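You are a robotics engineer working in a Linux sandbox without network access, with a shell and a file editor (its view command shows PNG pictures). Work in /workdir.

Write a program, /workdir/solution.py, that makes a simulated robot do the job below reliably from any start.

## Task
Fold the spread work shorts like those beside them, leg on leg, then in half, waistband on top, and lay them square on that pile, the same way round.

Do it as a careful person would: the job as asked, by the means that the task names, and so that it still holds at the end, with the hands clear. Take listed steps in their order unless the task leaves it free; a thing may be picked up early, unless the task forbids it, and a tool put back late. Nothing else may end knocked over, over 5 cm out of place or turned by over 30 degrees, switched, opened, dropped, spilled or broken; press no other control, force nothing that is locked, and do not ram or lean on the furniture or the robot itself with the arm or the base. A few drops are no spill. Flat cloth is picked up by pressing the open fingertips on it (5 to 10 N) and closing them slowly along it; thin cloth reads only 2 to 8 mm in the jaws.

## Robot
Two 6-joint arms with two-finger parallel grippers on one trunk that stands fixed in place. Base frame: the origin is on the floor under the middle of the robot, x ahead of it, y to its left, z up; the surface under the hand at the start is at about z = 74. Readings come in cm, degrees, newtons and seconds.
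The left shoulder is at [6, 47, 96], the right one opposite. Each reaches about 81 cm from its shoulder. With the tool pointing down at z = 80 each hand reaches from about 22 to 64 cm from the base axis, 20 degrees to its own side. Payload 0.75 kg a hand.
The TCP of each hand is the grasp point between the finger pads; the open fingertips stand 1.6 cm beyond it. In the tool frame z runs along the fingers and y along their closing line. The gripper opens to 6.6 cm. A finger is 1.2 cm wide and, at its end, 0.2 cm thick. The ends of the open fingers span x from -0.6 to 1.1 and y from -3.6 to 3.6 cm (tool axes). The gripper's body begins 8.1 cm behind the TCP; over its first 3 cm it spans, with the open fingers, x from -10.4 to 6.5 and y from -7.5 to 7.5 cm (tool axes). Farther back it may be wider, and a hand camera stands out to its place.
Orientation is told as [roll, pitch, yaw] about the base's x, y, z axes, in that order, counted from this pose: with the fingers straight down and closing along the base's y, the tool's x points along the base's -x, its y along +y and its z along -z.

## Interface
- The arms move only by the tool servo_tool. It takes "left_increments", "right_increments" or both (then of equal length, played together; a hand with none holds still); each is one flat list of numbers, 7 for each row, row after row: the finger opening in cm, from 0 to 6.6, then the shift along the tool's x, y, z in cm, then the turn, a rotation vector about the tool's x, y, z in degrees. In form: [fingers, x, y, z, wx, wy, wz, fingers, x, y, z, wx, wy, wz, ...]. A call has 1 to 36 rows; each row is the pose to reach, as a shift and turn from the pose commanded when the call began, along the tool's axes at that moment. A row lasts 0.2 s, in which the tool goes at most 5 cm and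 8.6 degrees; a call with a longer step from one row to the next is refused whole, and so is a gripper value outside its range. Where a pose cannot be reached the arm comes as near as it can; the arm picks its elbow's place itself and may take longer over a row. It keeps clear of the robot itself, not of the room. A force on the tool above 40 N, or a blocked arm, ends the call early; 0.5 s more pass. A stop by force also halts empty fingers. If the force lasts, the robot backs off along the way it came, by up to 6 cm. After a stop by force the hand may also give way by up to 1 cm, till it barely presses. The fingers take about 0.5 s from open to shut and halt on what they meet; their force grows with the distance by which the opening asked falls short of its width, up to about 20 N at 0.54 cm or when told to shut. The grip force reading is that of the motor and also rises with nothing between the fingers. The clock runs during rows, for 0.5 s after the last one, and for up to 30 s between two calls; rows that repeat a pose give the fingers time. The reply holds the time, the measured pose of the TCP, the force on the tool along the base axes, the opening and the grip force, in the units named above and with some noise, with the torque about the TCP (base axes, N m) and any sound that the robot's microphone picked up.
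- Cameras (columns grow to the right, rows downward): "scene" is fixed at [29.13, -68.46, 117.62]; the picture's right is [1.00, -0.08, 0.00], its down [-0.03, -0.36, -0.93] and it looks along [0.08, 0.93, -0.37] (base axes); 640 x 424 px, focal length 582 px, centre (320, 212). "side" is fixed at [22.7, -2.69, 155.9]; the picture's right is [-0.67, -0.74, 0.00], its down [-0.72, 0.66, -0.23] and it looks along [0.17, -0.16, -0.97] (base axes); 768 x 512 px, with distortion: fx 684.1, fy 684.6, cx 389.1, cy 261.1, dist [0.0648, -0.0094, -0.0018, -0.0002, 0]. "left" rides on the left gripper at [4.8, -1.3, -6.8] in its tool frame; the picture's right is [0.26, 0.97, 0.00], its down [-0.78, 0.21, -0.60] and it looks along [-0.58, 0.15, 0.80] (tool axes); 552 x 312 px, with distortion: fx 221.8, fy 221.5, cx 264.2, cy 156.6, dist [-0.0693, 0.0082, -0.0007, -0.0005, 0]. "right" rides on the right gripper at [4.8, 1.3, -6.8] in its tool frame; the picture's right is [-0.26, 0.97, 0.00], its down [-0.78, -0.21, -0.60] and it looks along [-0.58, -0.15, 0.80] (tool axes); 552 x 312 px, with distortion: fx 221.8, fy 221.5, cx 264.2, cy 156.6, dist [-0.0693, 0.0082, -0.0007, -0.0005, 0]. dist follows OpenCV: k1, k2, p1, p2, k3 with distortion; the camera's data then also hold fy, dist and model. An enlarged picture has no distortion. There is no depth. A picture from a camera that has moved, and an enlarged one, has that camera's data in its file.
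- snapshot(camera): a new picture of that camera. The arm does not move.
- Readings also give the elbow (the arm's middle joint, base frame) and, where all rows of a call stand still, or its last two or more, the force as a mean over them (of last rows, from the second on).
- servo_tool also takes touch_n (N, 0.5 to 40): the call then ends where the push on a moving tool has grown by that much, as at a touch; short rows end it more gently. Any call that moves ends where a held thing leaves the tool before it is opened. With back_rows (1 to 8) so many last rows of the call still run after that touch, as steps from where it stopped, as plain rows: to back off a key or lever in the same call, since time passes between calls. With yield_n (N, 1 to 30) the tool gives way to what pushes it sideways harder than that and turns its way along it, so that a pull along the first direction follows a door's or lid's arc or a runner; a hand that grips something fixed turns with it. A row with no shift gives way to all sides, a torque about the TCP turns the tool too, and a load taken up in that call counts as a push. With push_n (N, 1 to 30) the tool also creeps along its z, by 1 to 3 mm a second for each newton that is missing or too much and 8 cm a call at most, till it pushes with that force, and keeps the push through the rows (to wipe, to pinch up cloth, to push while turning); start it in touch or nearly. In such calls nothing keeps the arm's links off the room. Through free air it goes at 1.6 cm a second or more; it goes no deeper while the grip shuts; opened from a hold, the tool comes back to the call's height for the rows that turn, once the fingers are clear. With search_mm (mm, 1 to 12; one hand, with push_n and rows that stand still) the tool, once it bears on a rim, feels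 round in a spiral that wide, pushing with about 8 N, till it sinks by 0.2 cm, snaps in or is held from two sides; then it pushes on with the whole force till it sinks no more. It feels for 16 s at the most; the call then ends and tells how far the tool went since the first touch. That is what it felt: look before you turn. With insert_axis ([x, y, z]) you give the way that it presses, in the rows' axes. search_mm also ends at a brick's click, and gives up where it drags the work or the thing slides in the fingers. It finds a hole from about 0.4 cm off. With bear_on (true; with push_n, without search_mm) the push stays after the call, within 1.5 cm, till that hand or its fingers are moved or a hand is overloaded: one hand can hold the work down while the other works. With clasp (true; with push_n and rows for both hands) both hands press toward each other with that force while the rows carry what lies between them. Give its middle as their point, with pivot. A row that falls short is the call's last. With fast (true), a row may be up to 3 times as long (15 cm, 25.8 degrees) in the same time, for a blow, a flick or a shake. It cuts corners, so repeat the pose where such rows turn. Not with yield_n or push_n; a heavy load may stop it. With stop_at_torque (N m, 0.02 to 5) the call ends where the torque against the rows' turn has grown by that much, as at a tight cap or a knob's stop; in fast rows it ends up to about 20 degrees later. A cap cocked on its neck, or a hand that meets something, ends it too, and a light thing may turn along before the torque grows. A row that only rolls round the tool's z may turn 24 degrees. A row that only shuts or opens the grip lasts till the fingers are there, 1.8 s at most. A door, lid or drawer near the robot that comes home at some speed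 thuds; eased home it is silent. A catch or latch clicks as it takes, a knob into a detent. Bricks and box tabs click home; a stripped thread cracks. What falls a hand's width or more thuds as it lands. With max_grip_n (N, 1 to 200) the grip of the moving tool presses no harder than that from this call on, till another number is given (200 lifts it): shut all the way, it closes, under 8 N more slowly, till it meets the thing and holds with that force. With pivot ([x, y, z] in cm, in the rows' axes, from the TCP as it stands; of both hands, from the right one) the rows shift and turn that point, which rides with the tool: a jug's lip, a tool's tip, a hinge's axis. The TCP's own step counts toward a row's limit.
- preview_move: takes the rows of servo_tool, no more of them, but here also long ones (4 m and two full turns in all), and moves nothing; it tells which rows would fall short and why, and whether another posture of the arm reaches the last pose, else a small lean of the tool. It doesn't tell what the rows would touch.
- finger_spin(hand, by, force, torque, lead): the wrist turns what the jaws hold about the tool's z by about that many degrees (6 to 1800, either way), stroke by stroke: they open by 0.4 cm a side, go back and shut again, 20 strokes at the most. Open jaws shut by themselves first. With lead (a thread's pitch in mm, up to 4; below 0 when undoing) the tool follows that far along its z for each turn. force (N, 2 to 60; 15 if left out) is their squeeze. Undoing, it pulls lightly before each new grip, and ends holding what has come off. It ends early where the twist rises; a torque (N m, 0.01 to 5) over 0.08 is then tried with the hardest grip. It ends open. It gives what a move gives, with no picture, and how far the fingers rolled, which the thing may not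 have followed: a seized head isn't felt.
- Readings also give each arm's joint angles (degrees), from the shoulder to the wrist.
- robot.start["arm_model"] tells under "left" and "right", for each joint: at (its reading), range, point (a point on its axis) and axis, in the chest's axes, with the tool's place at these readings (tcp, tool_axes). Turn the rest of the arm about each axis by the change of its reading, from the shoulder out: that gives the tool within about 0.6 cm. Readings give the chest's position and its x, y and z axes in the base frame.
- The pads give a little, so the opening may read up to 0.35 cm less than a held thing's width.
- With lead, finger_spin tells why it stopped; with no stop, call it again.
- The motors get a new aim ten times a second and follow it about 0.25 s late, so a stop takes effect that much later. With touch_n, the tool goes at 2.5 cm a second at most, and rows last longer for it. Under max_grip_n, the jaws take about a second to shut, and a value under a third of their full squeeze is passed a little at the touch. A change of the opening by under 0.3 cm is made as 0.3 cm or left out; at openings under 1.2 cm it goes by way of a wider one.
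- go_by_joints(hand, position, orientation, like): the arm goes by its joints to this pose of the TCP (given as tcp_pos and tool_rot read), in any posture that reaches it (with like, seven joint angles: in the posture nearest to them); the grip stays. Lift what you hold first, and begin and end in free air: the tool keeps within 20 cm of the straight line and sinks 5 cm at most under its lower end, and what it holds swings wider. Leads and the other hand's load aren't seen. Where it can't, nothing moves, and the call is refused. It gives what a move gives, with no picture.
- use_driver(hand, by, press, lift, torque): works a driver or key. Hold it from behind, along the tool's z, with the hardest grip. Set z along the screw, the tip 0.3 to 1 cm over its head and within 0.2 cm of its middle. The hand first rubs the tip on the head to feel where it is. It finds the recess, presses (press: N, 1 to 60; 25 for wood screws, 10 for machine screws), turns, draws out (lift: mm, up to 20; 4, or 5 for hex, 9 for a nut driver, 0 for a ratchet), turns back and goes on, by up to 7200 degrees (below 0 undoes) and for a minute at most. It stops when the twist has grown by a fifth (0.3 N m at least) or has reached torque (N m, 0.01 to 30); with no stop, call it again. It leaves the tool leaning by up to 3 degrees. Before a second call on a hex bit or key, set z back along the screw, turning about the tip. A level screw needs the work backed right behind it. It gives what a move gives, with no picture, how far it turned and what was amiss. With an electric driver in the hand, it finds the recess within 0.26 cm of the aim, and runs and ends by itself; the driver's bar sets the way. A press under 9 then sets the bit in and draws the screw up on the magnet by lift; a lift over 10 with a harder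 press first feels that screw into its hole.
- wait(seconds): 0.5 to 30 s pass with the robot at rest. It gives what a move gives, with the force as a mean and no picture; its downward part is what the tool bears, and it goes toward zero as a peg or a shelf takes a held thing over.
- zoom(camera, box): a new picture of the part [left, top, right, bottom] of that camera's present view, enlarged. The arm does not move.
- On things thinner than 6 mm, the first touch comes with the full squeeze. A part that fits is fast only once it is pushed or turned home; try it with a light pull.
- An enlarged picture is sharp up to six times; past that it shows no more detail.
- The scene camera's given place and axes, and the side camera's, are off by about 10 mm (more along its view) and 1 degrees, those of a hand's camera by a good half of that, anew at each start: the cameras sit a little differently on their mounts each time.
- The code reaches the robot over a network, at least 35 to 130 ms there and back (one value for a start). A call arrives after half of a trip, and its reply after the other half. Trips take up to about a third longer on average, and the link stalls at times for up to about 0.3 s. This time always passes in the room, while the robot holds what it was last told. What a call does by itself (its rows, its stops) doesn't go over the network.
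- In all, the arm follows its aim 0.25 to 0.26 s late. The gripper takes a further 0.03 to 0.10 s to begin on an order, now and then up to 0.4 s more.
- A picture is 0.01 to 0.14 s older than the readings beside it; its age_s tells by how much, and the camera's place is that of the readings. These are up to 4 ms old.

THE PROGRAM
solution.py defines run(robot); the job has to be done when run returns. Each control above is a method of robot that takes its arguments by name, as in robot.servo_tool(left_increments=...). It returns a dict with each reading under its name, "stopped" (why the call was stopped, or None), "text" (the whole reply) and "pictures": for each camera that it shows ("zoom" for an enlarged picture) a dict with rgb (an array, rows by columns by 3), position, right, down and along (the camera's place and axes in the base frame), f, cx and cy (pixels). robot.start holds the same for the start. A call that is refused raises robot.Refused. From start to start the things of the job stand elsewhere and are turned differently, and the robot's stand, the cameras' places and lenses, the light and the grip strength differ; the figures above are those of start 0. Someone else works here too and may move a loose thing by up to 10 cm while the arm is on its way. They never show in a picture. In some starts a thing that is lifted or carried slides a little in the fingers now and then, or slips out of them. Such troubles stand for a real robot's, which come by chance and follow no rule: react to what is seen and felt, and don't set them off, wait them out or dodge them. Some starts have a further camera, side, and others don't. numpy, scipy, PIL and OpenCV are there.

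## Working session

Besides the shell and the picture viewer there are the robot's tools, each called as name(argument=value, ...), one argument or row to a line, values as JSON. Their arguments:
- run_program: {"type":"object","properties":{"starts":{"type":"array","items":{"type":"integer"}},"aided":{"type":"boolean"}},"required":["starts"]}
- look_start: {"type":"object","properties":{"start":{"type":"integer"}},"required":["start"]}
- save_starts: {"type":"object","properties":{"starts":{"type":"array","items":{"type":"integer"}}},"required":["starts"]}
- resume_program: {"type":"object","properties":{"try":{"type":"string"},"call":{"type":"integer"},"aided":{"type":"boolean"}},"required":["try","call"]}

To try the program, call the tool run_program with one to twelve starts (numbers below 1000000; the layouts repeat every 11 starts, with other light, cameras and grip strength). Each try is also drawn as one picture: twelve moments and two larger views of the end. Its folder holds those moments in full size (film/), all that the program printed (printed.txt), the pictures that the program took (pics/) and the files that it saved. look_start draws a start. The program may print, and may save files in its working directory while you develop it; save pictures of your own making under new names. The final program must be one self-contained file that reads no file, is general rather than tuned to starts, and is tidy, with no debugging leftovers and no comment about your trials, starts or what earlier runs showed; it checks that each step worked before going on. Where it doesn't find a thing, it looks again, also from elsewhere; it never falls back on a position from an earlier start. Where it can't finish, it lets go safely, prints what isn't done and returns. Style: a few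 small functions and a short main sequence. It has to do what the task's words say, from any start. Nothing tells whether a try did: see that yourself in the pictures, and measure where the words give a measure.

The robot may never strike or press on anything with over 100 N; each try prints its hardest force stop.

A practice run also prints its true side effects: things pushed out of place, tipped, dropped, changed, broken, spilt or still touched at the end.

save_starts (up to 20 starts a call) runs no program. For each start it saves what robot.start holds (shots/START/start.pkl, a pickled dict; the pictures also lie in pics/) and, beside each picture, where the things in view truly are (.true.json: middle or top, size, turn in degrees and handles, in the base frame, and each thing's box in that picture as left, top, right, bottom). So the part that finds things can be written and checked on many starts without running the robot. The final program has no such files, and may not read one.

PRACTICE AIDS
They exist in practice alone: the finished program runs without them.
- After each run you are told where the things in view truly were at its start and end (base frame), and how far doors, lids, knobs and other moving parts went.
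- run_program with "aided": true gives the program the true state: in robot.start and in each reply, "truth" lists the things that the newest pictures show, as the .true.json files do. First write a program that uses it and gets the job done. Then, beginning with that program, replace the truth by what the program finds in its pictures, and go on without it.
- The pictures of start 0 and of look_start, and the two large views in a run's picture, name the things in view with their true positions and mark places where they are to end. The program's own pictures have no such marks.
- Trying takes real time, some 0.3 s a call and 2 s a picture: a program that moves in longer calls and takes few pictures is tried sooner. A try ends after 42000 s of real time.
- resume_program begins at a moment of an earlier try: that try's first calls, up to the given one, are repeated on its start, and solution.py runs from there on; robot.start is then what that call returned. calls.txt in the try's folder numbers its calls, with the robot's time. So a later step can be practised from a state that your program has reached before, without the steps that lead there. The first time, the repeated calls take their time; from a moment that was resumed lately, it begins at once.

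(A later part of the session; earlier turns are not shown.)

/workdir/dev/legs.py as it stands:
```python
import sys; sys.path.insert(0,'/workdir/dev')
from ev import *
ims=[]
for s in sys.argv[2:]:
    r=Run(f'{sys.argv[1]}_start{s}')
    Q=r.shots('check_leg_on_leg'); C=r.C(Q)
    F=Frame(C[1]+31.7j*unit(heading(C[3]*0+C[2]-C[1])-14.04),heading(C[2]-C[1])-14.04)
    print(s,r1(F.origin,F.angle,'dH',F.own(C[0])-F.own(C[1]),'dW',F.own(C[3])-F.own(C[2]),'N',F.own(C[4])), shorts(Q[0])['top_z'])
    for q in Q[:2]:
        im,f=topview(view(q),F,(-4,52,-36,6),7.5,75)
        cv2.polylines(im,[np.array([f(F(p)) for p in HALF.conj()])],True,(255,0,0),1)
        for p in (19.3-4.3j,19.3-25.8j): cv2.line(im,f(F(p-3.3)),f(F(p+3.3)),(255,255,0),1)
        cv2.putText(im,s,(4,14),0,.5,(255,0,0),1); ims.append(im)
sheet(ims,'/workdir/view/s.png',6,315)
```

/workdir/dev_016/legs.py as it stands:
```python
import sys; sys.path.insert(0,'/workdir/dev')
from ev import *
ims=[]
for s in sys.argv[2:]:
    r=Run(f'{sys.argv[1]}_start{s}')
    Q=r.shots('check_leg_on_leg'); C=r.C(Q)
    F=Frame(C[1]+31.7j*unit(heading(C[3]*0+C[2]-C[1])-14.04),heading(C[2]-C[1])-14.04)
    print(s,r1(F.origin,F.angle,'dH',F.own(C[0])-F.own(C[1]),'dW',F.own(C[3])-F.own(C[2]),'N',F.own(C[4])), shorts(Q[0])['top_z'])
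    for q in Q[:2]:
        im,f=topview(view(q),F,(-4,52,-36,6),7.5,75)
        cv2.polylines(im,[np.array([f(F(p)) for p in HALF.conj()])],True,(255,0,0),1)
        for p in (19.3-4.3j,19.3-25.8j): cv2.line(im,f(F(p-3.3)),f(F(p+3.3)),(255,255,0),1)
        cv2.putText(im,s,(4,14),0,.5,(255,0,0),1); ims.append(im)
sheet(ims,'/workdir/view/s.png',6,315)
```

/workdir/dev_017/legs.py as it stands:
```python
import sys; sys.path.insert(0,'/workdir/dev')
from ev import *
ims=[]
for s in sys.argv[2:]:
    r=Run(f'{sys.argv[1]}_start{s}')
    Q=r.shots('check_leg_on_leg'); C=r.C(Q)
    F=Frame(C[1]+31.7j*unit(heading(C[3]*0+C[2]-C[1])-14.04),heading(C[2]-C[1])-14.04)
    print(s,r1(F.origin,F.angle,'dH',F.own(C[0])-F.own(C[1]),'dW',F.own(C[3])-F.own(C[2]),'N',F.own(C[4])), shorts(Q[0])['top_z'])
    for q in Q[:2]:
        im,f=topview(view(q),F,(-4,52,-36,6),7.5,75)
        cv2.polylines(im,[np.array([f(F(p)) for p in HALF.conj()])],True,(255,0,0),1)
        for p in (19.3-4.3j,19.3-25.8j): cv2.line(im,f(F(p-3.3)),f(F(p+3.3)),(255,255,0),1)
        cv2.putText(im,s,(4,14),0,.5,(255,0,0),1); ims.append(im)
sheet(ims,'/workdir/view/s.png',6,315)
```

```bash
cd /workdir; grep -A24 "^DROP" runs/019_start211/log.txt | cut -c1-200; python3 dev/legs.py 019 $(seq 200 211)
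```

```text
DROP
  #67 t=102.7 (2.4) n=5 R [ 56.5 -14.1  85.2] rot=[ -9   2 138] F=[ 8  5 -4] gap=0.0  
  #68 t=104.5 (1.8) n=5 L [ 34.9   5.6 109.4] rot=[  3  -8 -37] F=[-5  7 -7] gap=6.58 n=5 R [ 61.6 -27.4  85.2] rot=[-10   5 138] F=[17  6 -2] gap=0.0  
> steer F((56.1+21.1j),47.4)
  #69 t=106.5 (2.0) n=6 R [ 61.5 -27.4  94.1] rot=[-10   5 138] F=[ 0 -1 -4] gap=6.61  
  #70 t=108.1 (1.6) n=5 L [ 34.3   7.2 109.7] rot=[  2  -5 -12] F=[ 5 -8  2] gap=6.58  
 #71 drag_onto_pile left [65.7 -9.8j 71.6 -8.4j 69.3 +7.2j 68.4 +4.8j 55.7+18.3j] [74.1 74.2 74.3 77.  76.2] 77.6
> find the folded shorts (F((55.5+19j),46.9) 1.0)
  #72 t=110.5 (2.4) n=8 R [ 57.4 -13.2  79. ] rot=[-12   3 137] F=[0 0 3] gap=6.61  
  #73 t=111.3 (0.8) n=1 R [ 56.9 -13.7  76.2] rot=[-10   3 137] F=[-4 -3  3] gap=6.61  
  #74 t=115.1 (3.8) n=14 R [ 57.6 -13.6  74.9] rot=[-11   2 137] F=[-7 -3 10] gap=0.8 push 
> plan_drag ([(57.6-13.6j)..(37.7-49.4j)] [46.9..-14.9])
  #75 t=117.2 (2.1) n=5 L [ 35.1   6.9 110.3] rot=[  3  -8 -25] F=[-2  5 -6] gap=6.58 n=5 R [ 57.8 -23.1  80.3] rot=[ -8   3 133] F=[14  8 -5] gap=0.73  
 #76 drag_onto_pile left [68.2-13.2j 73.6-10.6j 70.3 -3.4j 69.6 -5.5j 57.1 +8.j ] [74.1 74.2 74.3 77.1 76.3] 82.1
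> packet_heading 44.6
> plan_drag ([(57.8-23.1j)..(37.6-49.4j)] [44.6..-15.0])
  #77 t=119.4 (2.2) n=6 L [ 37.2   2.2 110.9] rot=[  6 -18 -62] F=[ 3 -7  7] gap=6.58 n=6 R [ 54.5 -40.9  82.2] rot=[-10   3 115] F=[12  2 -4] gap=0.7  
 #78 drag_onto_pile left [68.1-30.9j 73.4-32.4j 72.1-26.2j 71.3-27.5j 63.1-11.4j] [74.2 74.1 74.5 77.7 76.3] 84.0
> packet_heading 27.3
> plan_drag ([(54.5-40.9j)..(37.7-49.4j)] [27.3..-14.9])
  #79 t=121.5 (2.1) n=6 L [ 38.2   1.8 109. ] rot=[  7 -20 -74] F=[ 11 -16   8] gap=6.58 n=6 R [ 46.9 -48.2  81.5] rot=[-11   1  95] F=[ 9  2 -4] gap=0.66  
 #80 drag_onto_pile left [62.6-42.8j 67.4-45.9j 68.2-39.5j 67.4-41.7j 65. -23.2j] [74.2 74.1 75.3 78.8 75.9] 83.2
> packet_heading 7.4
> plan_drag ([(46.9-48.2j)..(36.8-48.9j)] [7.4..-14.9])
  #81 t=124.0 (2.5) n=8 L [ 37.8   2.  109.9] rot=[  8 -23 -85] F=[ 3 -6  0] gap=6.58 n=8 R [ 36.8 -49.3  80.1] rot=[-11  -2  74] F=[ 8 -1 -4] gap=0.66  
200 (23.7+27.9j) -1.0 dH (2.6+3.2j) dW (-2.1+0.1j) N (47.7-1.4j) 77.4
201 (23.8+28.2j) -1.3 dH (1.7+1.1j) dW (-2.5-1.5j) N (47.7-2.9j) 77.6
202 (24.8+28.1j) -1.1 dH (1.7+3.6j) dW (-2.6+0.6j) N (47.6-1.2j) 77.3
203 (24+28j) -1.2 dH (1.1+1.2j) dW (-1.8+0.7j) N (47.7-1j) 77.4
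204 (24.1+28.1j) -0.8 dH (2+1.5j) dW (-2.2-1.1j) N (47.7-2.2j) 77.4
205 (24.1+28j) -1.0 dH (1.3+2.5j) dW (-1.9-0.1j) N (47.9-1.3j) 77.2
206 (24.1+28j) 0.3 dH (2.4+3.3j) dW (-2.5+1.6j) N (47.9-0.9j) 77.1
207 (24.2+28.1j) -1.9 dH (2.9+4.3j) dW (-2.2+0.2j) N (47.8-1.3j) 77.2
208 (24.6+28.1j) -1.1 dH (1.4+1.6j) dW (-2.2-0.6j) N (47.7-2.1j) 77.7
209 (23.8+28j) -0.0 dH (1.8+2.5j) dW (-2+0.3j) N (47.8-1j) 77.2
210 (24.8+28.1j) -0.9 dH (1.9+1.3j) dW (-2.5-0.5j) N (47.3-1.8j) 77.6
211 (24.3+28.5j) -2.1 dH (0.4+2.5j) dW (-2.2-1j) N (47.7-2.1j) 77.1
```

View /workdir/view/s.png

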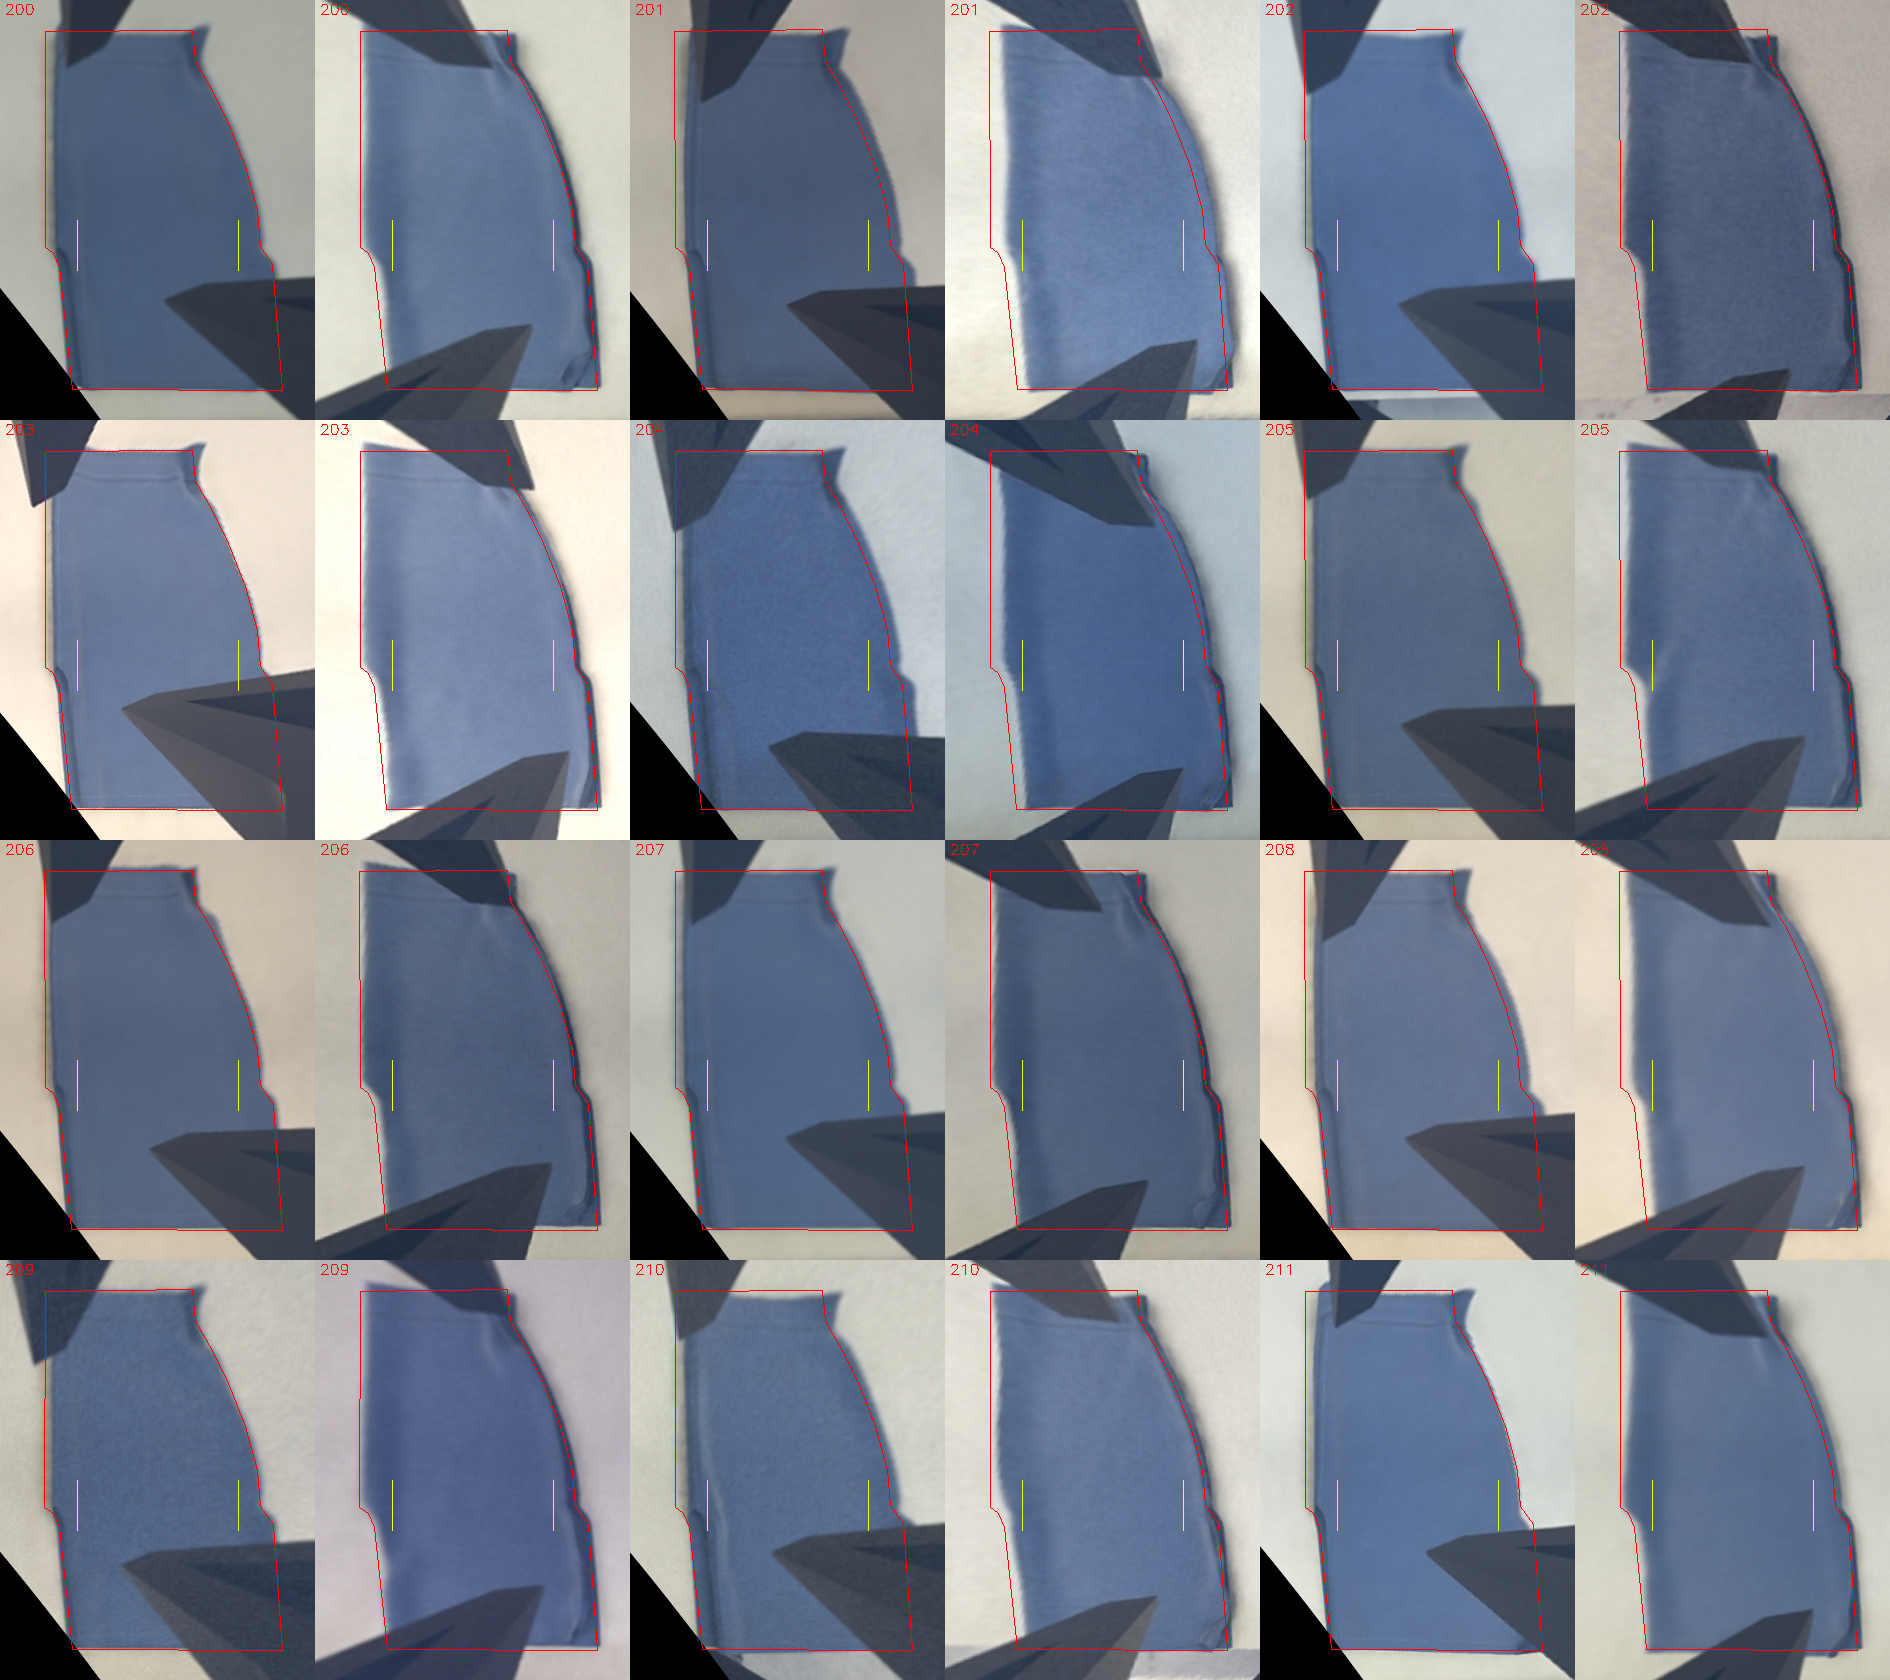

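```bash
cd /workdir/dev && wc -l p_*.py && cat p_geo.py p_vis.py
```

```text
   54 p_drag.py
  122 p_geo.py
  271 p_job.py
  151 p_mot.py
  209 p_vis.py
  807 total
"""Fold the spread shorts leg on leg and in half, and lay them square on the pile.

Lengths are cm and angles degrees. A point on the table is a complex number x + iy. A hand's
pose is (place of the fingertips, tool axes), as they truly are in the base frame.
"""
from typing import NamedTuple

import cv2
import numpy as np
from scipy.optimize import least_squares
from scipy.spatial import cKDTree
from scipy.spatial.transform import Rotation

HANDS = ("left", "right")
SHOULDER = {"left": np.array([6., 47., 96.]), "right": np.array([6., -47., 96.])}
UPPER_ARM, FOREARM, WRIST_TO_TIP, TCP_TO_TIP = 30.6, 30., 21.6, 1.6
DOWN, UP = np.diag([-1., 1., -1.]), np.array([0., 0., 1.])
OPEN = 6.6
TABLE_Z, CLOTH_Z, PILE_Z = 74., 74.3, 77.2


class Trouble(Exception):
    """A step could not be done."""


# ---------------------------------------------------------------- geometry

def unit(angle):
    return np.exp(1j * np.radians(angle))


def heading(direction):
    return np.degrees(np.angle(direction))


def wrap(angle, period=360):
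    return (angle + period / 2) % period - period / 2


def xyz(point, z=0.):
    return np.array([point.real, point.imag, z])


def plan(place):
    return place[..., 0] + 1j * place[..., 1]


def rotation(vector):
    return cv2.Rodrigues(np.radians(vector))[0]


def turn_of(matrix):
    return Rotation.from_matrix(matrix).as_rotvec(degrees=True)


class Frame(NamedTuple):
    """Where a thing lies on the table; called with one of its own points, it gives that point's place."""
    origin: complex
    angle: float

    def __call__(self, point):
        return self.origin + unit(self.angle) * point

    def own(self, point):
        return (point - self.origin) / unit(self.angle)


def tool(yaw, lean=0., toward=0.):
    """Tool axes with the fingers pointing down and then leaning toward a heading."""
    return rotation(xyz(-1j * unit(toward)) * lean) @ rotation(UP * yaw) @ DOWN


def outward(hand, point):
    return heading(point - plan(SHOULDER[hand]))


def slack(hand, tip, axes):
    """How much farther from its shoulder the wrist could go."""
    wrist = tip - WRIST_TO_TIP * axes[:, 2] - SHOULDER[hand]
    if wrist[2] > 9:
        return UPPER_ARM + FOREARM - .2 - np.linalg.norm(wrist)
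    return UPPER_ARM - .4 + np.sqrt(max(0., FOREARM ** 2 - (4.6 - wrist[2]) ** 2)) - abs(plan(wrist))


def leaning(hand, tip, axes, toward):
    """The pose leaned toward a heading as far as it takes for the arm to reach it."""
    hinge, leans = xyz(-1j * unit(toward)), np.arange(0, 66., 5.)
    room = np.maximum.accumulate([slack(hand, tip, rotation(hinge * lean) @ axes) for lean in leans])
    lean = np.interp(min(2., room[-1] - .3), room, leans)
    return tip - xyz(unit(toward)) * max(0., 1.2 - room[-1]), rotation(hinge * lean) @ axes


def reach(hand, point, z, yaw, lean=0., level=False):
    """A pose at this point that leans away from the shoulder no more than it has to.

    With level, it leans so that both fingertips stay at the same height.
    """
    toward = outward(hand, point)
    if level:
        toward += wrap(yaw - toward, 180)
    return leaning(hand, xyz(point, z), tool(yaw, lean, toward), toward)


def viewpoint(hand, point, z, target):
    """A pose at this point whose camera sees the target between the open fingers."""
    toward = heading(target - point)
    lean = np.degrees(np.arctan2(abs(target - point) + 5, z + 8 - TABLE_Z)) - 24
    return xyz(point, z), tool(toward + (-14 if hand == "left" else 14), lean, toward)


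def joint_twists(hand, tip, axes):
    """Turn and shift of the fingertips (rows) for one degree of each of the arm's joints (columns)."""
    shoulder, wrist = SHOULDER[hand], tip - WRIST_TO_TIP * axes[:, 2]
    span = np.linalg.norm(wrist - shoulder)
    along, hinge = (wrist - shoulder) / span, xyz(1j * unit(outward(hand, plan(wrist))))
    foot = (span ** 2 + UPPER_ARM ** 2 - FOREARM ** 2) / (2 * span)
    elbow = shoulder + foot * along + np.sqrt(max(0., UPPER_ARM ** 2 - foot ** 2)) * np.cross(along, hinge)
    forearm = (wrist - elbow) / FOREARM
    bend = np.cross(forearm, axes[:, 2])
    pins = np.array([UP, hinge, hinge, forearm, bend / max(np.linalg.norm(bend), .1), axes[:, 2]])
    return np.vstack([pins.T, np.radians(np.cross(pins, tip - [shoulder, shoulder, elbow, wrist, wrist, wrist])).T])

# ---------------------------------------------------------------- seeing

def colours(rgb, white):
    """For each pixel: how blue it is beside the table's colour, whether it is cloth, whether it is table."""
    r, g, b = cv2.split(cv2.GaussianBlur(np.float32(rgb / white), (0, 0), .8))
    cloth = ((b - r > .245) & (b - g > .17 * (b + .15))).astype(np.uint8)
    return b - r, cv2.morphologyEx(cloth, cv2.MORPH_OPEN, np.ones((3, 3))), (b - r < .11) & (r > .55)


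def sample(image, pixels):
    return cv2.remap(np.float32(image), np.float32(pixels.real), np.float32(pixels.imag), cv2.INTER_LINEAR)


def cloth_edges(rgb, white):
    """Pixels where cloth borders on the table, and the outward direction at each."""
    blue, cloth, table = colours(rgb, white)
    dark = (blue > .15).astype(np.uint8)
    contours = [c[::3, 0] for c in cv2.findContours(dark, cv2.RETR_LIST, cv2.CHAIN_APPROX_NONE)[0] if len(c) > 40]
    column, row = np.vstack(contours + [[0, 0]]).T
    down, right = np.gradient(-cv2.GaussianBlur(np.float32(dark), (0, 0), 2))
    pixels, out = column + 1j * row, unit(heading(right[row, column] + 1j * down[row, column]))

    def across(image, steps):
        return sample(image, pixels[:, None] + out[:, None] * np.array(steps))

    good = (across(cloth, [-3, -5, -7]).sum(1) > 1.5) & (across(table, [4, 6]).sum(1) > .9)
    ramp = across(blue, np.arange(-3, 4.01, .25))
    ramp = np.clip((ramp - ramp[:, -1:]) / np.maximum(ramp[:, :1] - ramp[:, -1:], .1), 0, 1)
    return (pixels + out * (.25 * ramp.sum(1) - 3.125))[good], out[good]


class View:
    """A picture from a hand's camera with the cloth edges in it."""

    def __init__(self, hand, picture, pose, errors):
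        self.hand, self.picture, self.pose, self.errors = hand, picture, pose, errors
        self.twists = joint_twists(hand, *pose)
        self.lens = np.array([[picture["f"], 0, picture["cx"] - .5],
                              [0, picture.get("fy", picture["f"]), picture["cy"] - .5], [0, 0, 1]])
        self.dist = np.array(picture.get("dist", np.zeros(5)), float)
        pixels, out = cloth_edges(picture["rgb"], self.table_colour())
        self.rays, self.outer_rays = self.ray(pixels), self.ray(pixels + out)

    def table_colour(self):
        """The colour of the pale pixels in the work area; the room beyond it may be much brighter."""
        rgb = self.picture["rgb"]
        row, column = np.mgrid[:rgb.shape[0]:6, :rgb.shape[1]:6].reshape(2, -1)
        place = self.ground(self.ray(column + 1j * row), TABLE_Z)
        inside = (abs(place.real - 52) < 28) & (abs(place.imag + 7) < 63)
        seen = np.float32(rgb[row, column][inside | (inside.sum() < 50)])
        warmth = np.maximum(seen[:, 0] - .5 * seen[:, 2], 0)
        return np.maximum(np.median(seen[warmth >= .55 * np.percentile(warmth, 90)], 0), 1)

    def ray(self, pixels):
        rays = np.ones((len(pixels), 3))
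        if len(pixels):
            rays[:, :2] = cv2.undistortPoints(np.c_[pixels.real, pixels.imag][:, None], self.lens, self.dist)[:, 0]
        return rays

    def camera(self):
        """The camera's true place and axes, given the errors of the joints and of its mount."""
        (tip, axes), error = self.pose, self.errors[self.hand]
        twist = self.twists @ error[:6] + np.r_[axes @ error[6:9], axes @ error[9:]]
        turn = rotation(twist[:3])
        place = tip + twist[3:] + turn @ (self.picture["position"] - tip)
        return place, turn @ np.array([self.picture[name] for name in ("right", "down", "along")]).T

    def ground(self, rays, z):
        place, axes = self.camera()
        rays = rays @ axes.T
        return plan(place) + plan(rays) * (z - place[2]) / np.minimum(rays[:, 2], -1e-3)

    def omit(self, pile):
        """Forget the edges on and close to the pile."""
        keep = off_pile(pile, self.ground(self.rays, PACKET.z)) > 2
        self.rays, self.outer_rays = self.rays[keep], self.outer_rays[keep]
        return self

    def edges(self, z):
        """The edges, taken to lie at height z: their points, outward normals and uncertainty."""
        points = self.ground(self.rays, z)
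        step = self.ground(self.outer_rays, z) - points
        along = self.ground(self.rays + np.cross(UP, self.outer_rays - self.rays), z) - points
        normals = 1j * unit(heading(along))
        width = (step / normals).real
        return points, normals * np.sign(width), np.hypot(.7 * width, .15)


def off_pile(pile, points):
    return np.maximum(abs(pile.own(points).real) - 14, abs(pile.own(points).imag) - 16)


def edges_of(views, z):
    return [np.concatenate(part) for part in zip(*(view.edges(z) for view in views))]


class Outline:
    """A thing's border as close points with outward normals, from its corners in clockwise order."""

    def __init__(self, name, corners, z=CLOTH_Z, closed=True):
        self.name, corners = name, np.array(corners, complex)
        sides = list(zip(corners, np.roll(corners, -1)))[:None if closed else -1]
        runs = [(a + (b - a) * s, 1j * (b - a) / abs(b - a))
                for a, b in sides for s in np.arange(.1, abs(b - a), .25) / abs(b - a)]
        (self.points, self.normals), self.corners, self.z = np.array(runs).T, corners, z
        self.tree = cKDTree(self.key(self.points, self.normals))

    @staticmethod
    def key(points, normals):
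        return np.c_[points.real, points.imag, 1.5 * normals.real, 1.5 * normals.imag]

    def pair(self, frame, points, normals, gate):
        """Which of the edge points belong to this outline, and to which of its points."""
        normals = normals / unit(frame.angle)
        index = self.tree.query(self.key(frame.own(points), normals))[1]
        good = (abs(frame.own(points) - self.points[index]) < gate) & ((normals / self.normals[index]).real > .8)
        return good, index[good]

    def misfit(self, frame, points, index):
        return ((frame.own(points) - self.points[index]) / self.normals[index]).real

    def beyond(self, points):
        """How far these points of its own frame lie outside it."""
        border = np.float32(np.c_[self.corners.real, self.corners.imag])
        return np.array([-cv2.pointPolygonTest(border, (point.real, point.imag), True) for point in points])


def vote(views, outline, guess, radius, swing):
    """The rough frame, near the guess, in which most of the seen edges lie on the outline."""
    points, normals, doubt = edges_of(views, outline.z)
    keep = np.unique(np.round(points[doubt < .8] / 1.5), return_index=True)[1]
    points, normals = points[doubt < .8][keep], normals[doubt < .8][keep]
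    bins = np.arange(-radius - .75, radius + 1.5, 1.5)
    best = (0, guess)
    for angle in guess.angle + np.arange(-swing, swing + 1, 4):
        seen, own = np.nonzero((normals[:, None] / (outline.normals[::4] * unit(angle))).real > .95)
        shifts = points[seen] - outline.points[::4][own] * unit(angle) - guess.origin
        votes = cv2.GaussianBlur(np.histogram2d(shifts.real, shifts.imag, bins)[0], (0, 0), .9)
        i, j = np.unravel_index(votes.argmax(), votes.shape)
        if votes[i, j] > best[0]:
            best = (votes[i, j], Frame(guess.origin + complex(bins[i] + .75, bins[j] + .75), angle))
    return best[1]


def align(views, outline, frame, gates=(3., 2., 1.2, 1.)):
    """Fit the outline to the seen edges; gives its frame and the share of it that was seen there."""
    points, normals, doubt = edges_of(views, outline.z)
    for gate in gates:
        good, index = outline.pair(frame, points, normals, gate)
        for _ in range(3):
            miss = outline.misfit(frame, points[good], index)
            weight = 1 / np.hypot(doubt[good], miss * 1.5 / gate)
            normal, arm = outline.normals[index], outline.points[index]
            rows = np.c_[normal.real, normal.imag, np.radians((1j * arm / normal).real)] * weight[:, None]
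            x, y, angle = np.linalg.solve(rows.T @ rows + np.diag([1, 1, .1]), rows.T @ (miss * weight))
            frame = Frame(frame(complex(x, y)), frame.angle + angle)
    return frame, len(np.unique(index // 8)) / (len(outline.points) / 8)


def find(views, outline, guess, radius=12., swing=16):
    return align(views, outline, vote(views, outline, guess, radius, swing))


def calibrate(views, outline, frame, errors):
    """Fit the arms' joint and camera errors so that all views show the outline in one place."""
    spread = np.tile([1., .7, .7, 2.5, 2., 1.7, .45, .45, .45, .4, .4, .4], 2)

    def take(x):
        errors.update(left=x[:12].copy(), right=x[12:24].copy())
        return Frame(complex(x[24], x[25]), x[26])

    def residuals(x):
        placed = take(x)
        points = np.concatenate([view.ground(view.rays, outline.z) for view in views])[good]
        return np.r_[outline.misfit(placed, points, index) * weight, x[:24] / spread]

    x = np.r_[np.zeros(24), frame.origin.real, frame.origin.imag, frame.angle]
    for gate in (7., 5., 3.5, 2.5, 1.5, 1., .8):
        frame = take(x)
        points, normals, doubt = edges_of(views, outline.z)
        good, index = outline.pair(frame, points, normals, gate * (doubt < .8))
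        weight = .3 / np.hypot(doubt[good], outline.misfit(frame, points[good], index) * 1.5 / gate) / max(1, gate)
        x = least_squares(residuals, x, max_nfev=3).x
    frame = take(x)
    points, normals, doubt = edges_of(views, outline.z)
    near, close = (outline.pair(frame, points, normals, gate * (doubt < .8))[0] for gate in (3., .7))
    return frame, close.sum() / max(near.sum(), 1)


def excess(views, outline, frame):
    """How far cloth is seen to stick out beyond the outline."""
    points, _, doubt = edges_of(views, outline.z)
    beyond = outline.beyond(frame.own(points[doubt < .8]))
    return np.percentile(np.r_[0, beyond[beyond < 12]], 97)


# The left half of the spread shorts from crotch to waist: x runs from the hems to the waistband.
HALF = np.array([19, 18.2 + 1.1j, 16.3 + 1.9j, .1 + 3.6j, 31.7j, 16.8 + 30.4j, 19.2 + 28.7j, 23.9 + 28.3j,
                 29.8 + 26.7j, 35.5 + 24.5j, 40 + 22.3j, 43.8 + 20.1j, 48 + 19.7j, 47.8])
HEM, WAIST = HALF[4], HALF[12]
SPREAD = Outline("the spread shorts", np.r_[HALF, HALF[-2:0:-1].conj()])
LOWER_LEG = Outline("the right leg", HALF[:0:-1].conj(), closed=False)
LOOSE_LEG = Outline("the hem of the left leg", HALF[3:9], closed=False)
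LEG_ON_LEG = Outline("the shorts folded leg on leg", HALF[::-1].conj())
# The folded shorts about the corner in which their centre fold meets the waistband.
PACKET = Outline("the folded shorts", [-22 - .7j, -12, 0, -17j], 74.8, closed=False)
# The top of the pile about its middle, with the waistband toward x.
PILE = Outline("the pile", [13.3 + 15.1j, 13 - 3.8j, 8.9 - 4.1j, 5.9 - 5.9j, 5.9 - 13.3j, 4.6 - 13.9j, 4.2 - 15.2j,
                            -6.8 - 14.3j, -11.4 - 13.4j, -13.8 - 12j, -15 - 9.9j, -13.1 + 15.6j, 15.1j], 76.6)
```

```bash
cd /workdir/dev && cat p_mot.py p_drag.py
```

```text
# ---------------------------------------------------------------- moving

def sagged(hand, pose, sign):
    """Where the soft joints bring a commanded pose (sign 1), or the command that ends at a pose (-1)."""
    tip, axes = pose
    arm = plan(tip - SHOULDER[hand])
    out = arm / abs(arm)
    return tip - sign * xyz(out * .02 * (abs(arm) - 20), .022 * (abs(arm) - 20)), rotation(xyz(1j * out) * sign) @ axes


def within_reach(hand, place, axes):
    """The TCP command, drawn in toward the shoulder if the arm is too short for it."""
    short = .3 - slack(hand, place + TCP_TO_TIP * axes[:, 2], axes)
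    return place - xyz(unit(outward(hand, plan(place)))) * max(0., 1.2 * short), axes


def raised(pose, shift):
    return pose[0] + (UP * shift if np.isscalar(shift) else shift), pose[1]


class Rig:
    """The robot, with its readings and commands corrected for the errors of its joints."""

    def __init__(self, robot):
        self.robot, self.reading = robot, robot.start
        self.errors = {hand: np.zeros(12) for hand in HANDS}
        self.opening = dict.fromkeys(HANDS, OPEN)
        self.pressed = dict.fromkeys(HANDS, 0.)

    def read_pose(self, hand):
        axes = Rotation.from_euler("xyz", self.reading[hand + "_tool_rot"], degrees=True).as_matrix() @ DOWN
        return self.reading[hand + "_tcp_pos"] + TCP_TO_TIP * axes[:, 2], axes

    def corrected(self, hand, pose, sign):
        twist = sign * joint_twists(hand, *pose) @ self.errors[hand][:6]
        return pose[0] + twist[3:], rotation(twist[:3]) @ pose[1]

    def pose(self, hand):
        return self.corrected(hand, self.read_pose(hand), 1)

    def point(self, hand):
        return plan(self.pose(hand)[0])

    def gap(self, hand):
        return self.reading[hand + "_finger_gap"]

    def command(self, hand, pose):
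        """The TCP command that brings the fingertips to this pose."""
        tip, axes = sagged(hand, self.corrected(hand, pose, -1), -1)
        return tip - TCP_TO_TIP * axes[:, 2], axes

    def rows(self, ways, step):
        """Each hand's commands, from the present one on, cut into rows that the arms can follow together."""
        rows = {}
        for hand in ways:
            place, axes = self.command(hand, self.pose(hand))
            rows[hand] = [(place + self.pressed[hand] * axes[:, 2], axes, self.opening[hand])]
        for k in range(max(map(len, ways.values()))):
            legs = {}
            for hand, way in ways.items():
                goal, (place, axes, opening) = way[min(k, len(way) - 1)], rows[hand][-1]
                to_place, to_axes = within_reach(hand, *self.command(hand, goal[:2]))
                legs[hand] = place, axes, to_place - place, turn_of(to_axes @ axes.T), (*goal[2:], opening)[0]
            count = int(max(max(np.linalg.norm(leg[2]) / step, np.linalg.norm(leg[3]) / 8) for leg in legs.values())) + 1
            for hand, (place, axes, shift, turn, opening) in legs.items():
                rows[hand] += [(*within_reach(hand, place + shift * s, rotation(turn * s) @ axes), opening)
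                               for s in np.arange(1, count + 1) / count]
        return rows

    def move(self, step=4.3, push=None, **ways):
        """Lead hands through lists of poses, each with a finger opening if that is to change.

        With push, the fingertips press on what is under them. Tells whether the move ran to its end.
        """
        if push:
            self.pressed.update(dict.fromkeys(ways, 0.))
        rows = self.rows(ways, step)
        for first in range(0, max(map(len, rows.values())) - 1, 36):
            call = {"push_n": push} if push else {}
            for hand, ((start, frame, _), *rest) in ((hand, rows[hand][first:first + 37]) for hand in ways):
                call[hand + "_increments"] = [float(value) for place, axes, opening in rest for value in
                                              (opening, *frame.T @ (place - start), *turn_of(frame.T @ axes))]
                self.opening[hand] = rest[-1][2]
            self.reading = self.robot.servo_tool(**call)
            whole = not self.reading["stopped"] and "short by" not in self.reading["text"]
            self.pressed.update(dict.fromkeys(ways, 1.2 if push and whole else 0.))
            if not whole:
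                return False
        return True

    def settle(self, **goals):
        """Take up what is left between the hands and their goals."""
        for _ in range(2):
            if all(np.linalg.norm(self.pose(hand)[0] - goal[0]) < .4 for hand, goal in goals.items()):
                return
            self.move(**{hand: [goal] for hand, goal in goals.items()})

    def look(self, hand):
        return View(hand, self.robot.snapshot(camera=hand)["pictures"][hand], self.read_pose(hand), self.errors)


def touch_down(rig, spots, opening):
    """Bring open fingertips just over their spots; gives the poses from which they creep onto them."""
    hover = {hand: raised(spot, 1.4) for hand, spot in spots.items()}
    ways = {}
    for hand, spot in spots.items():
        tip, axes = rig.pose(hand)
        ways[hand] = [(xyz(plan(tip), max(tip[2], spot[0][2] + 6)), axes, opening),
                      raised(spot, 6), raised(spot, 3.5), raised(spot, 2.2)]
    rig.move(**ways)
    rig.move(**{hand: [pose] for hand, pose in hover.items()})
    return {hand: (tip - axes[:, 2] * (rig.pose(hand)[0][2] - tip[2]) / -axes[2, 2], axes)
            for hand, (tip, axes) in spots.items()}


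def pinch(rig, spots, opening, push, drift=0j):
    """Press the open fingertips on the cloth and close them along it, shifting by drift meanwhile."""
    starts = touch_down(rig, spots, opening)
    closing = np.r_[np.zeros(5), np.linspace(0, 1, 7), 1, 1]
    rig.move(push=push, **{hand: [(*raised(start, xyz(drift * s)), opening * (1 - s)) for s in closing]
                           for hand, start in starts.items()})
    for _ in range(2):
        if max(map(rig.gap, spots)) > 1.2:
            rig.move(push=push, **{hand: [(*rig.pose(hand), rig.gap(hand) * s) for s in (1, 1, .6, .3, 0, 0, 0)]
                                   for hand in spots})


def let_go(rig, *hands):
    """Open the fingers where they are and rise clear of the cloth."""
    poses = {hand: rig.pose(hand) for hand in hands}
    rig.move(**{hand: [(*pose, max(3.5, rig.opening[hand]))] * 3 + [(*raised(pose, 3), OPEN), raised(pose, 9)]
                for hand, pose in poses.items()})


def search(rig, outline, guess, least, radius=12., swing=16, pile=None, **lookouts):
    """Find an outline near the guess from lookouts (point, height, target), and from beside them if need be.

    Gives its frame and the views; least is the share of it that has to be seen, apart from the pile.
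    """
    for shift in (0, 7, 7j, -7j):
        poses = {hand: viewpoint(hand, point + shift, z + abs(shift) / 2, target)
                 for hand, (point, z, target) in lookouts.items()}
        ways = {hand: [raised(rig.pose(hand), max(0., 83 - rig.pose(hand)[0][2])), pose]
                for hand, pose in poses.items() if np.linalg.norm(rig.pose(hand)[0] - pose[0]) > 2}
        if ways:
            rig.move(**ways)
        views = [rig.look(hand).omit(pile) if pile else rig.look(hand) for hand in lookouts]
        frame, share = find(views, outline, guess, radius, swing)
        if share > least:
            return frame, views
    raise Trouble(f"could not find {outline.name}")
# ---------------------------------------------------------------- dragging
# The folded shorts trail after the corner that the right hand holds. In their frame about that
# corner, the diagonal is the place of the opposite one, where the centre fold meets the waistband.

def bearing_points(diagonal):
    """Where the folded shorts bear on their ground, as seen from the held corner."""
    grid = (np.arange(2, 48, 4)[:, None] + 1j * np.arange(2, 32, 4)).ravel()
    grid = grid[SPREAD.beyond(grid) < 0]
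    return abs(grid.real - 19.7) - 1j * grid.imag + .65 * diagonal - 21.6 + 7.3j


def trail(paths, angle, bearing, pile):
    """The shorts' heading at each point of these paths (rows) when their corner is led along them.

    At each step they turn so that friction takes the least work; the pile holds harder than the
    table, and the cloth near the hand is lifted off both.
    """
    angles = [np.full(len(paths), float(angle))]
    load = 1 + np.tanh((abs(bearing) - 17.5) / 3)
    for here, there in zip(paths.T[:-1], paths.T[1:]):
        move, turn = (there - here)[:, None], np.zeros(len(paths))
        for _ in range(6):
            arms = bearing * unit(angles[-1] + np.degrees(turn) / 2)[:, None]
            over = pile.own(arms + (here + there)[:, None] / 2)
            on_pile = (1 + np.tanh((15.3 - abs(over.real)) / 4)) * (1 + np.tanh((17.3 - abs(over.imag)) / 4))
            drag = load * (1 + 1.5 * on_pile) / (abs(move + 1j * turn[:, None] * arms) + .05 * abs(move) + 1e-6)
            turn = -(drag * (move / (1j * arms)).real * abs(arms) ** 2).sum(1) / (drag * abs(arms) ** 2).sum(1)
        angles.append(angles[-1] + np.degrees(turn))
    return np.array(angles).T


def plan_drag(held, diagonal, bearing, pile):
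    """A curve for the held corner that leaves the shorts square on the pile, and their headings along it.

    The corner may only pull: led toward either of its edges, it would buckle the cloth.
    """
    goal = Frame(pile(complex(13.3 - diagonal.real, 2.1 - diagonal.imag / 2)), pile.angle)
    corners = np.array([0, diagonal.real, diagonal, 1j * diagonal.imag])
    span = goal.origin - held.origin
    s = np.linspace(0, 1, int(abs(span) / 2.2) + 5)
    knots, spread = span * np.array([1 / 3, 2 / 3, 1]), np.array([.4 * abs(span), .4 * abs(span), 1.5])
    random = np.random.default_rng(0)
    for _ in range(8):
        tried = knots + spread * np.r_[[[0, 0, 0]], plan(random.normal(size=(80, 3, 2)))]
        paths = held.origin + tried @ [3 * s * (1 - s) ** 2, 3 * s ** 2 * (1 - s), s ** 3]
        angles = trail(paths, held.angle, bearing, pile)
        steps = np.diff(paths) / unit((angles[:, 1:] + angles[:, :-1]) / 2)
        miss = abs(paths[:, -1:] + corners * unit(angles[:, -1:]) - goal(corners)).max(1)
        buckling = sum(weight * np.maximum(0, (steps / unit(way)).real) for way, weight in ((90, 2), (112, .5), (17, .5)))
        beyond = np.maximum(0, abs(paths - plan(SHOULDER["right"])) - 68) + np.maximum(0, 26 - paths.real)
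        skew = abs(angles[:, [-1, -5]] - pile.angle) @ [.4, .2 * (abs(span) > 15)]
        best = (2.5 * miss + skew + (buckling + .08 * abs(steps)).sum(1) + beyond.sum(1)).argmin()
        knots, spread = tried[best], .65 * spread
    return paths[best], angles[best]
```

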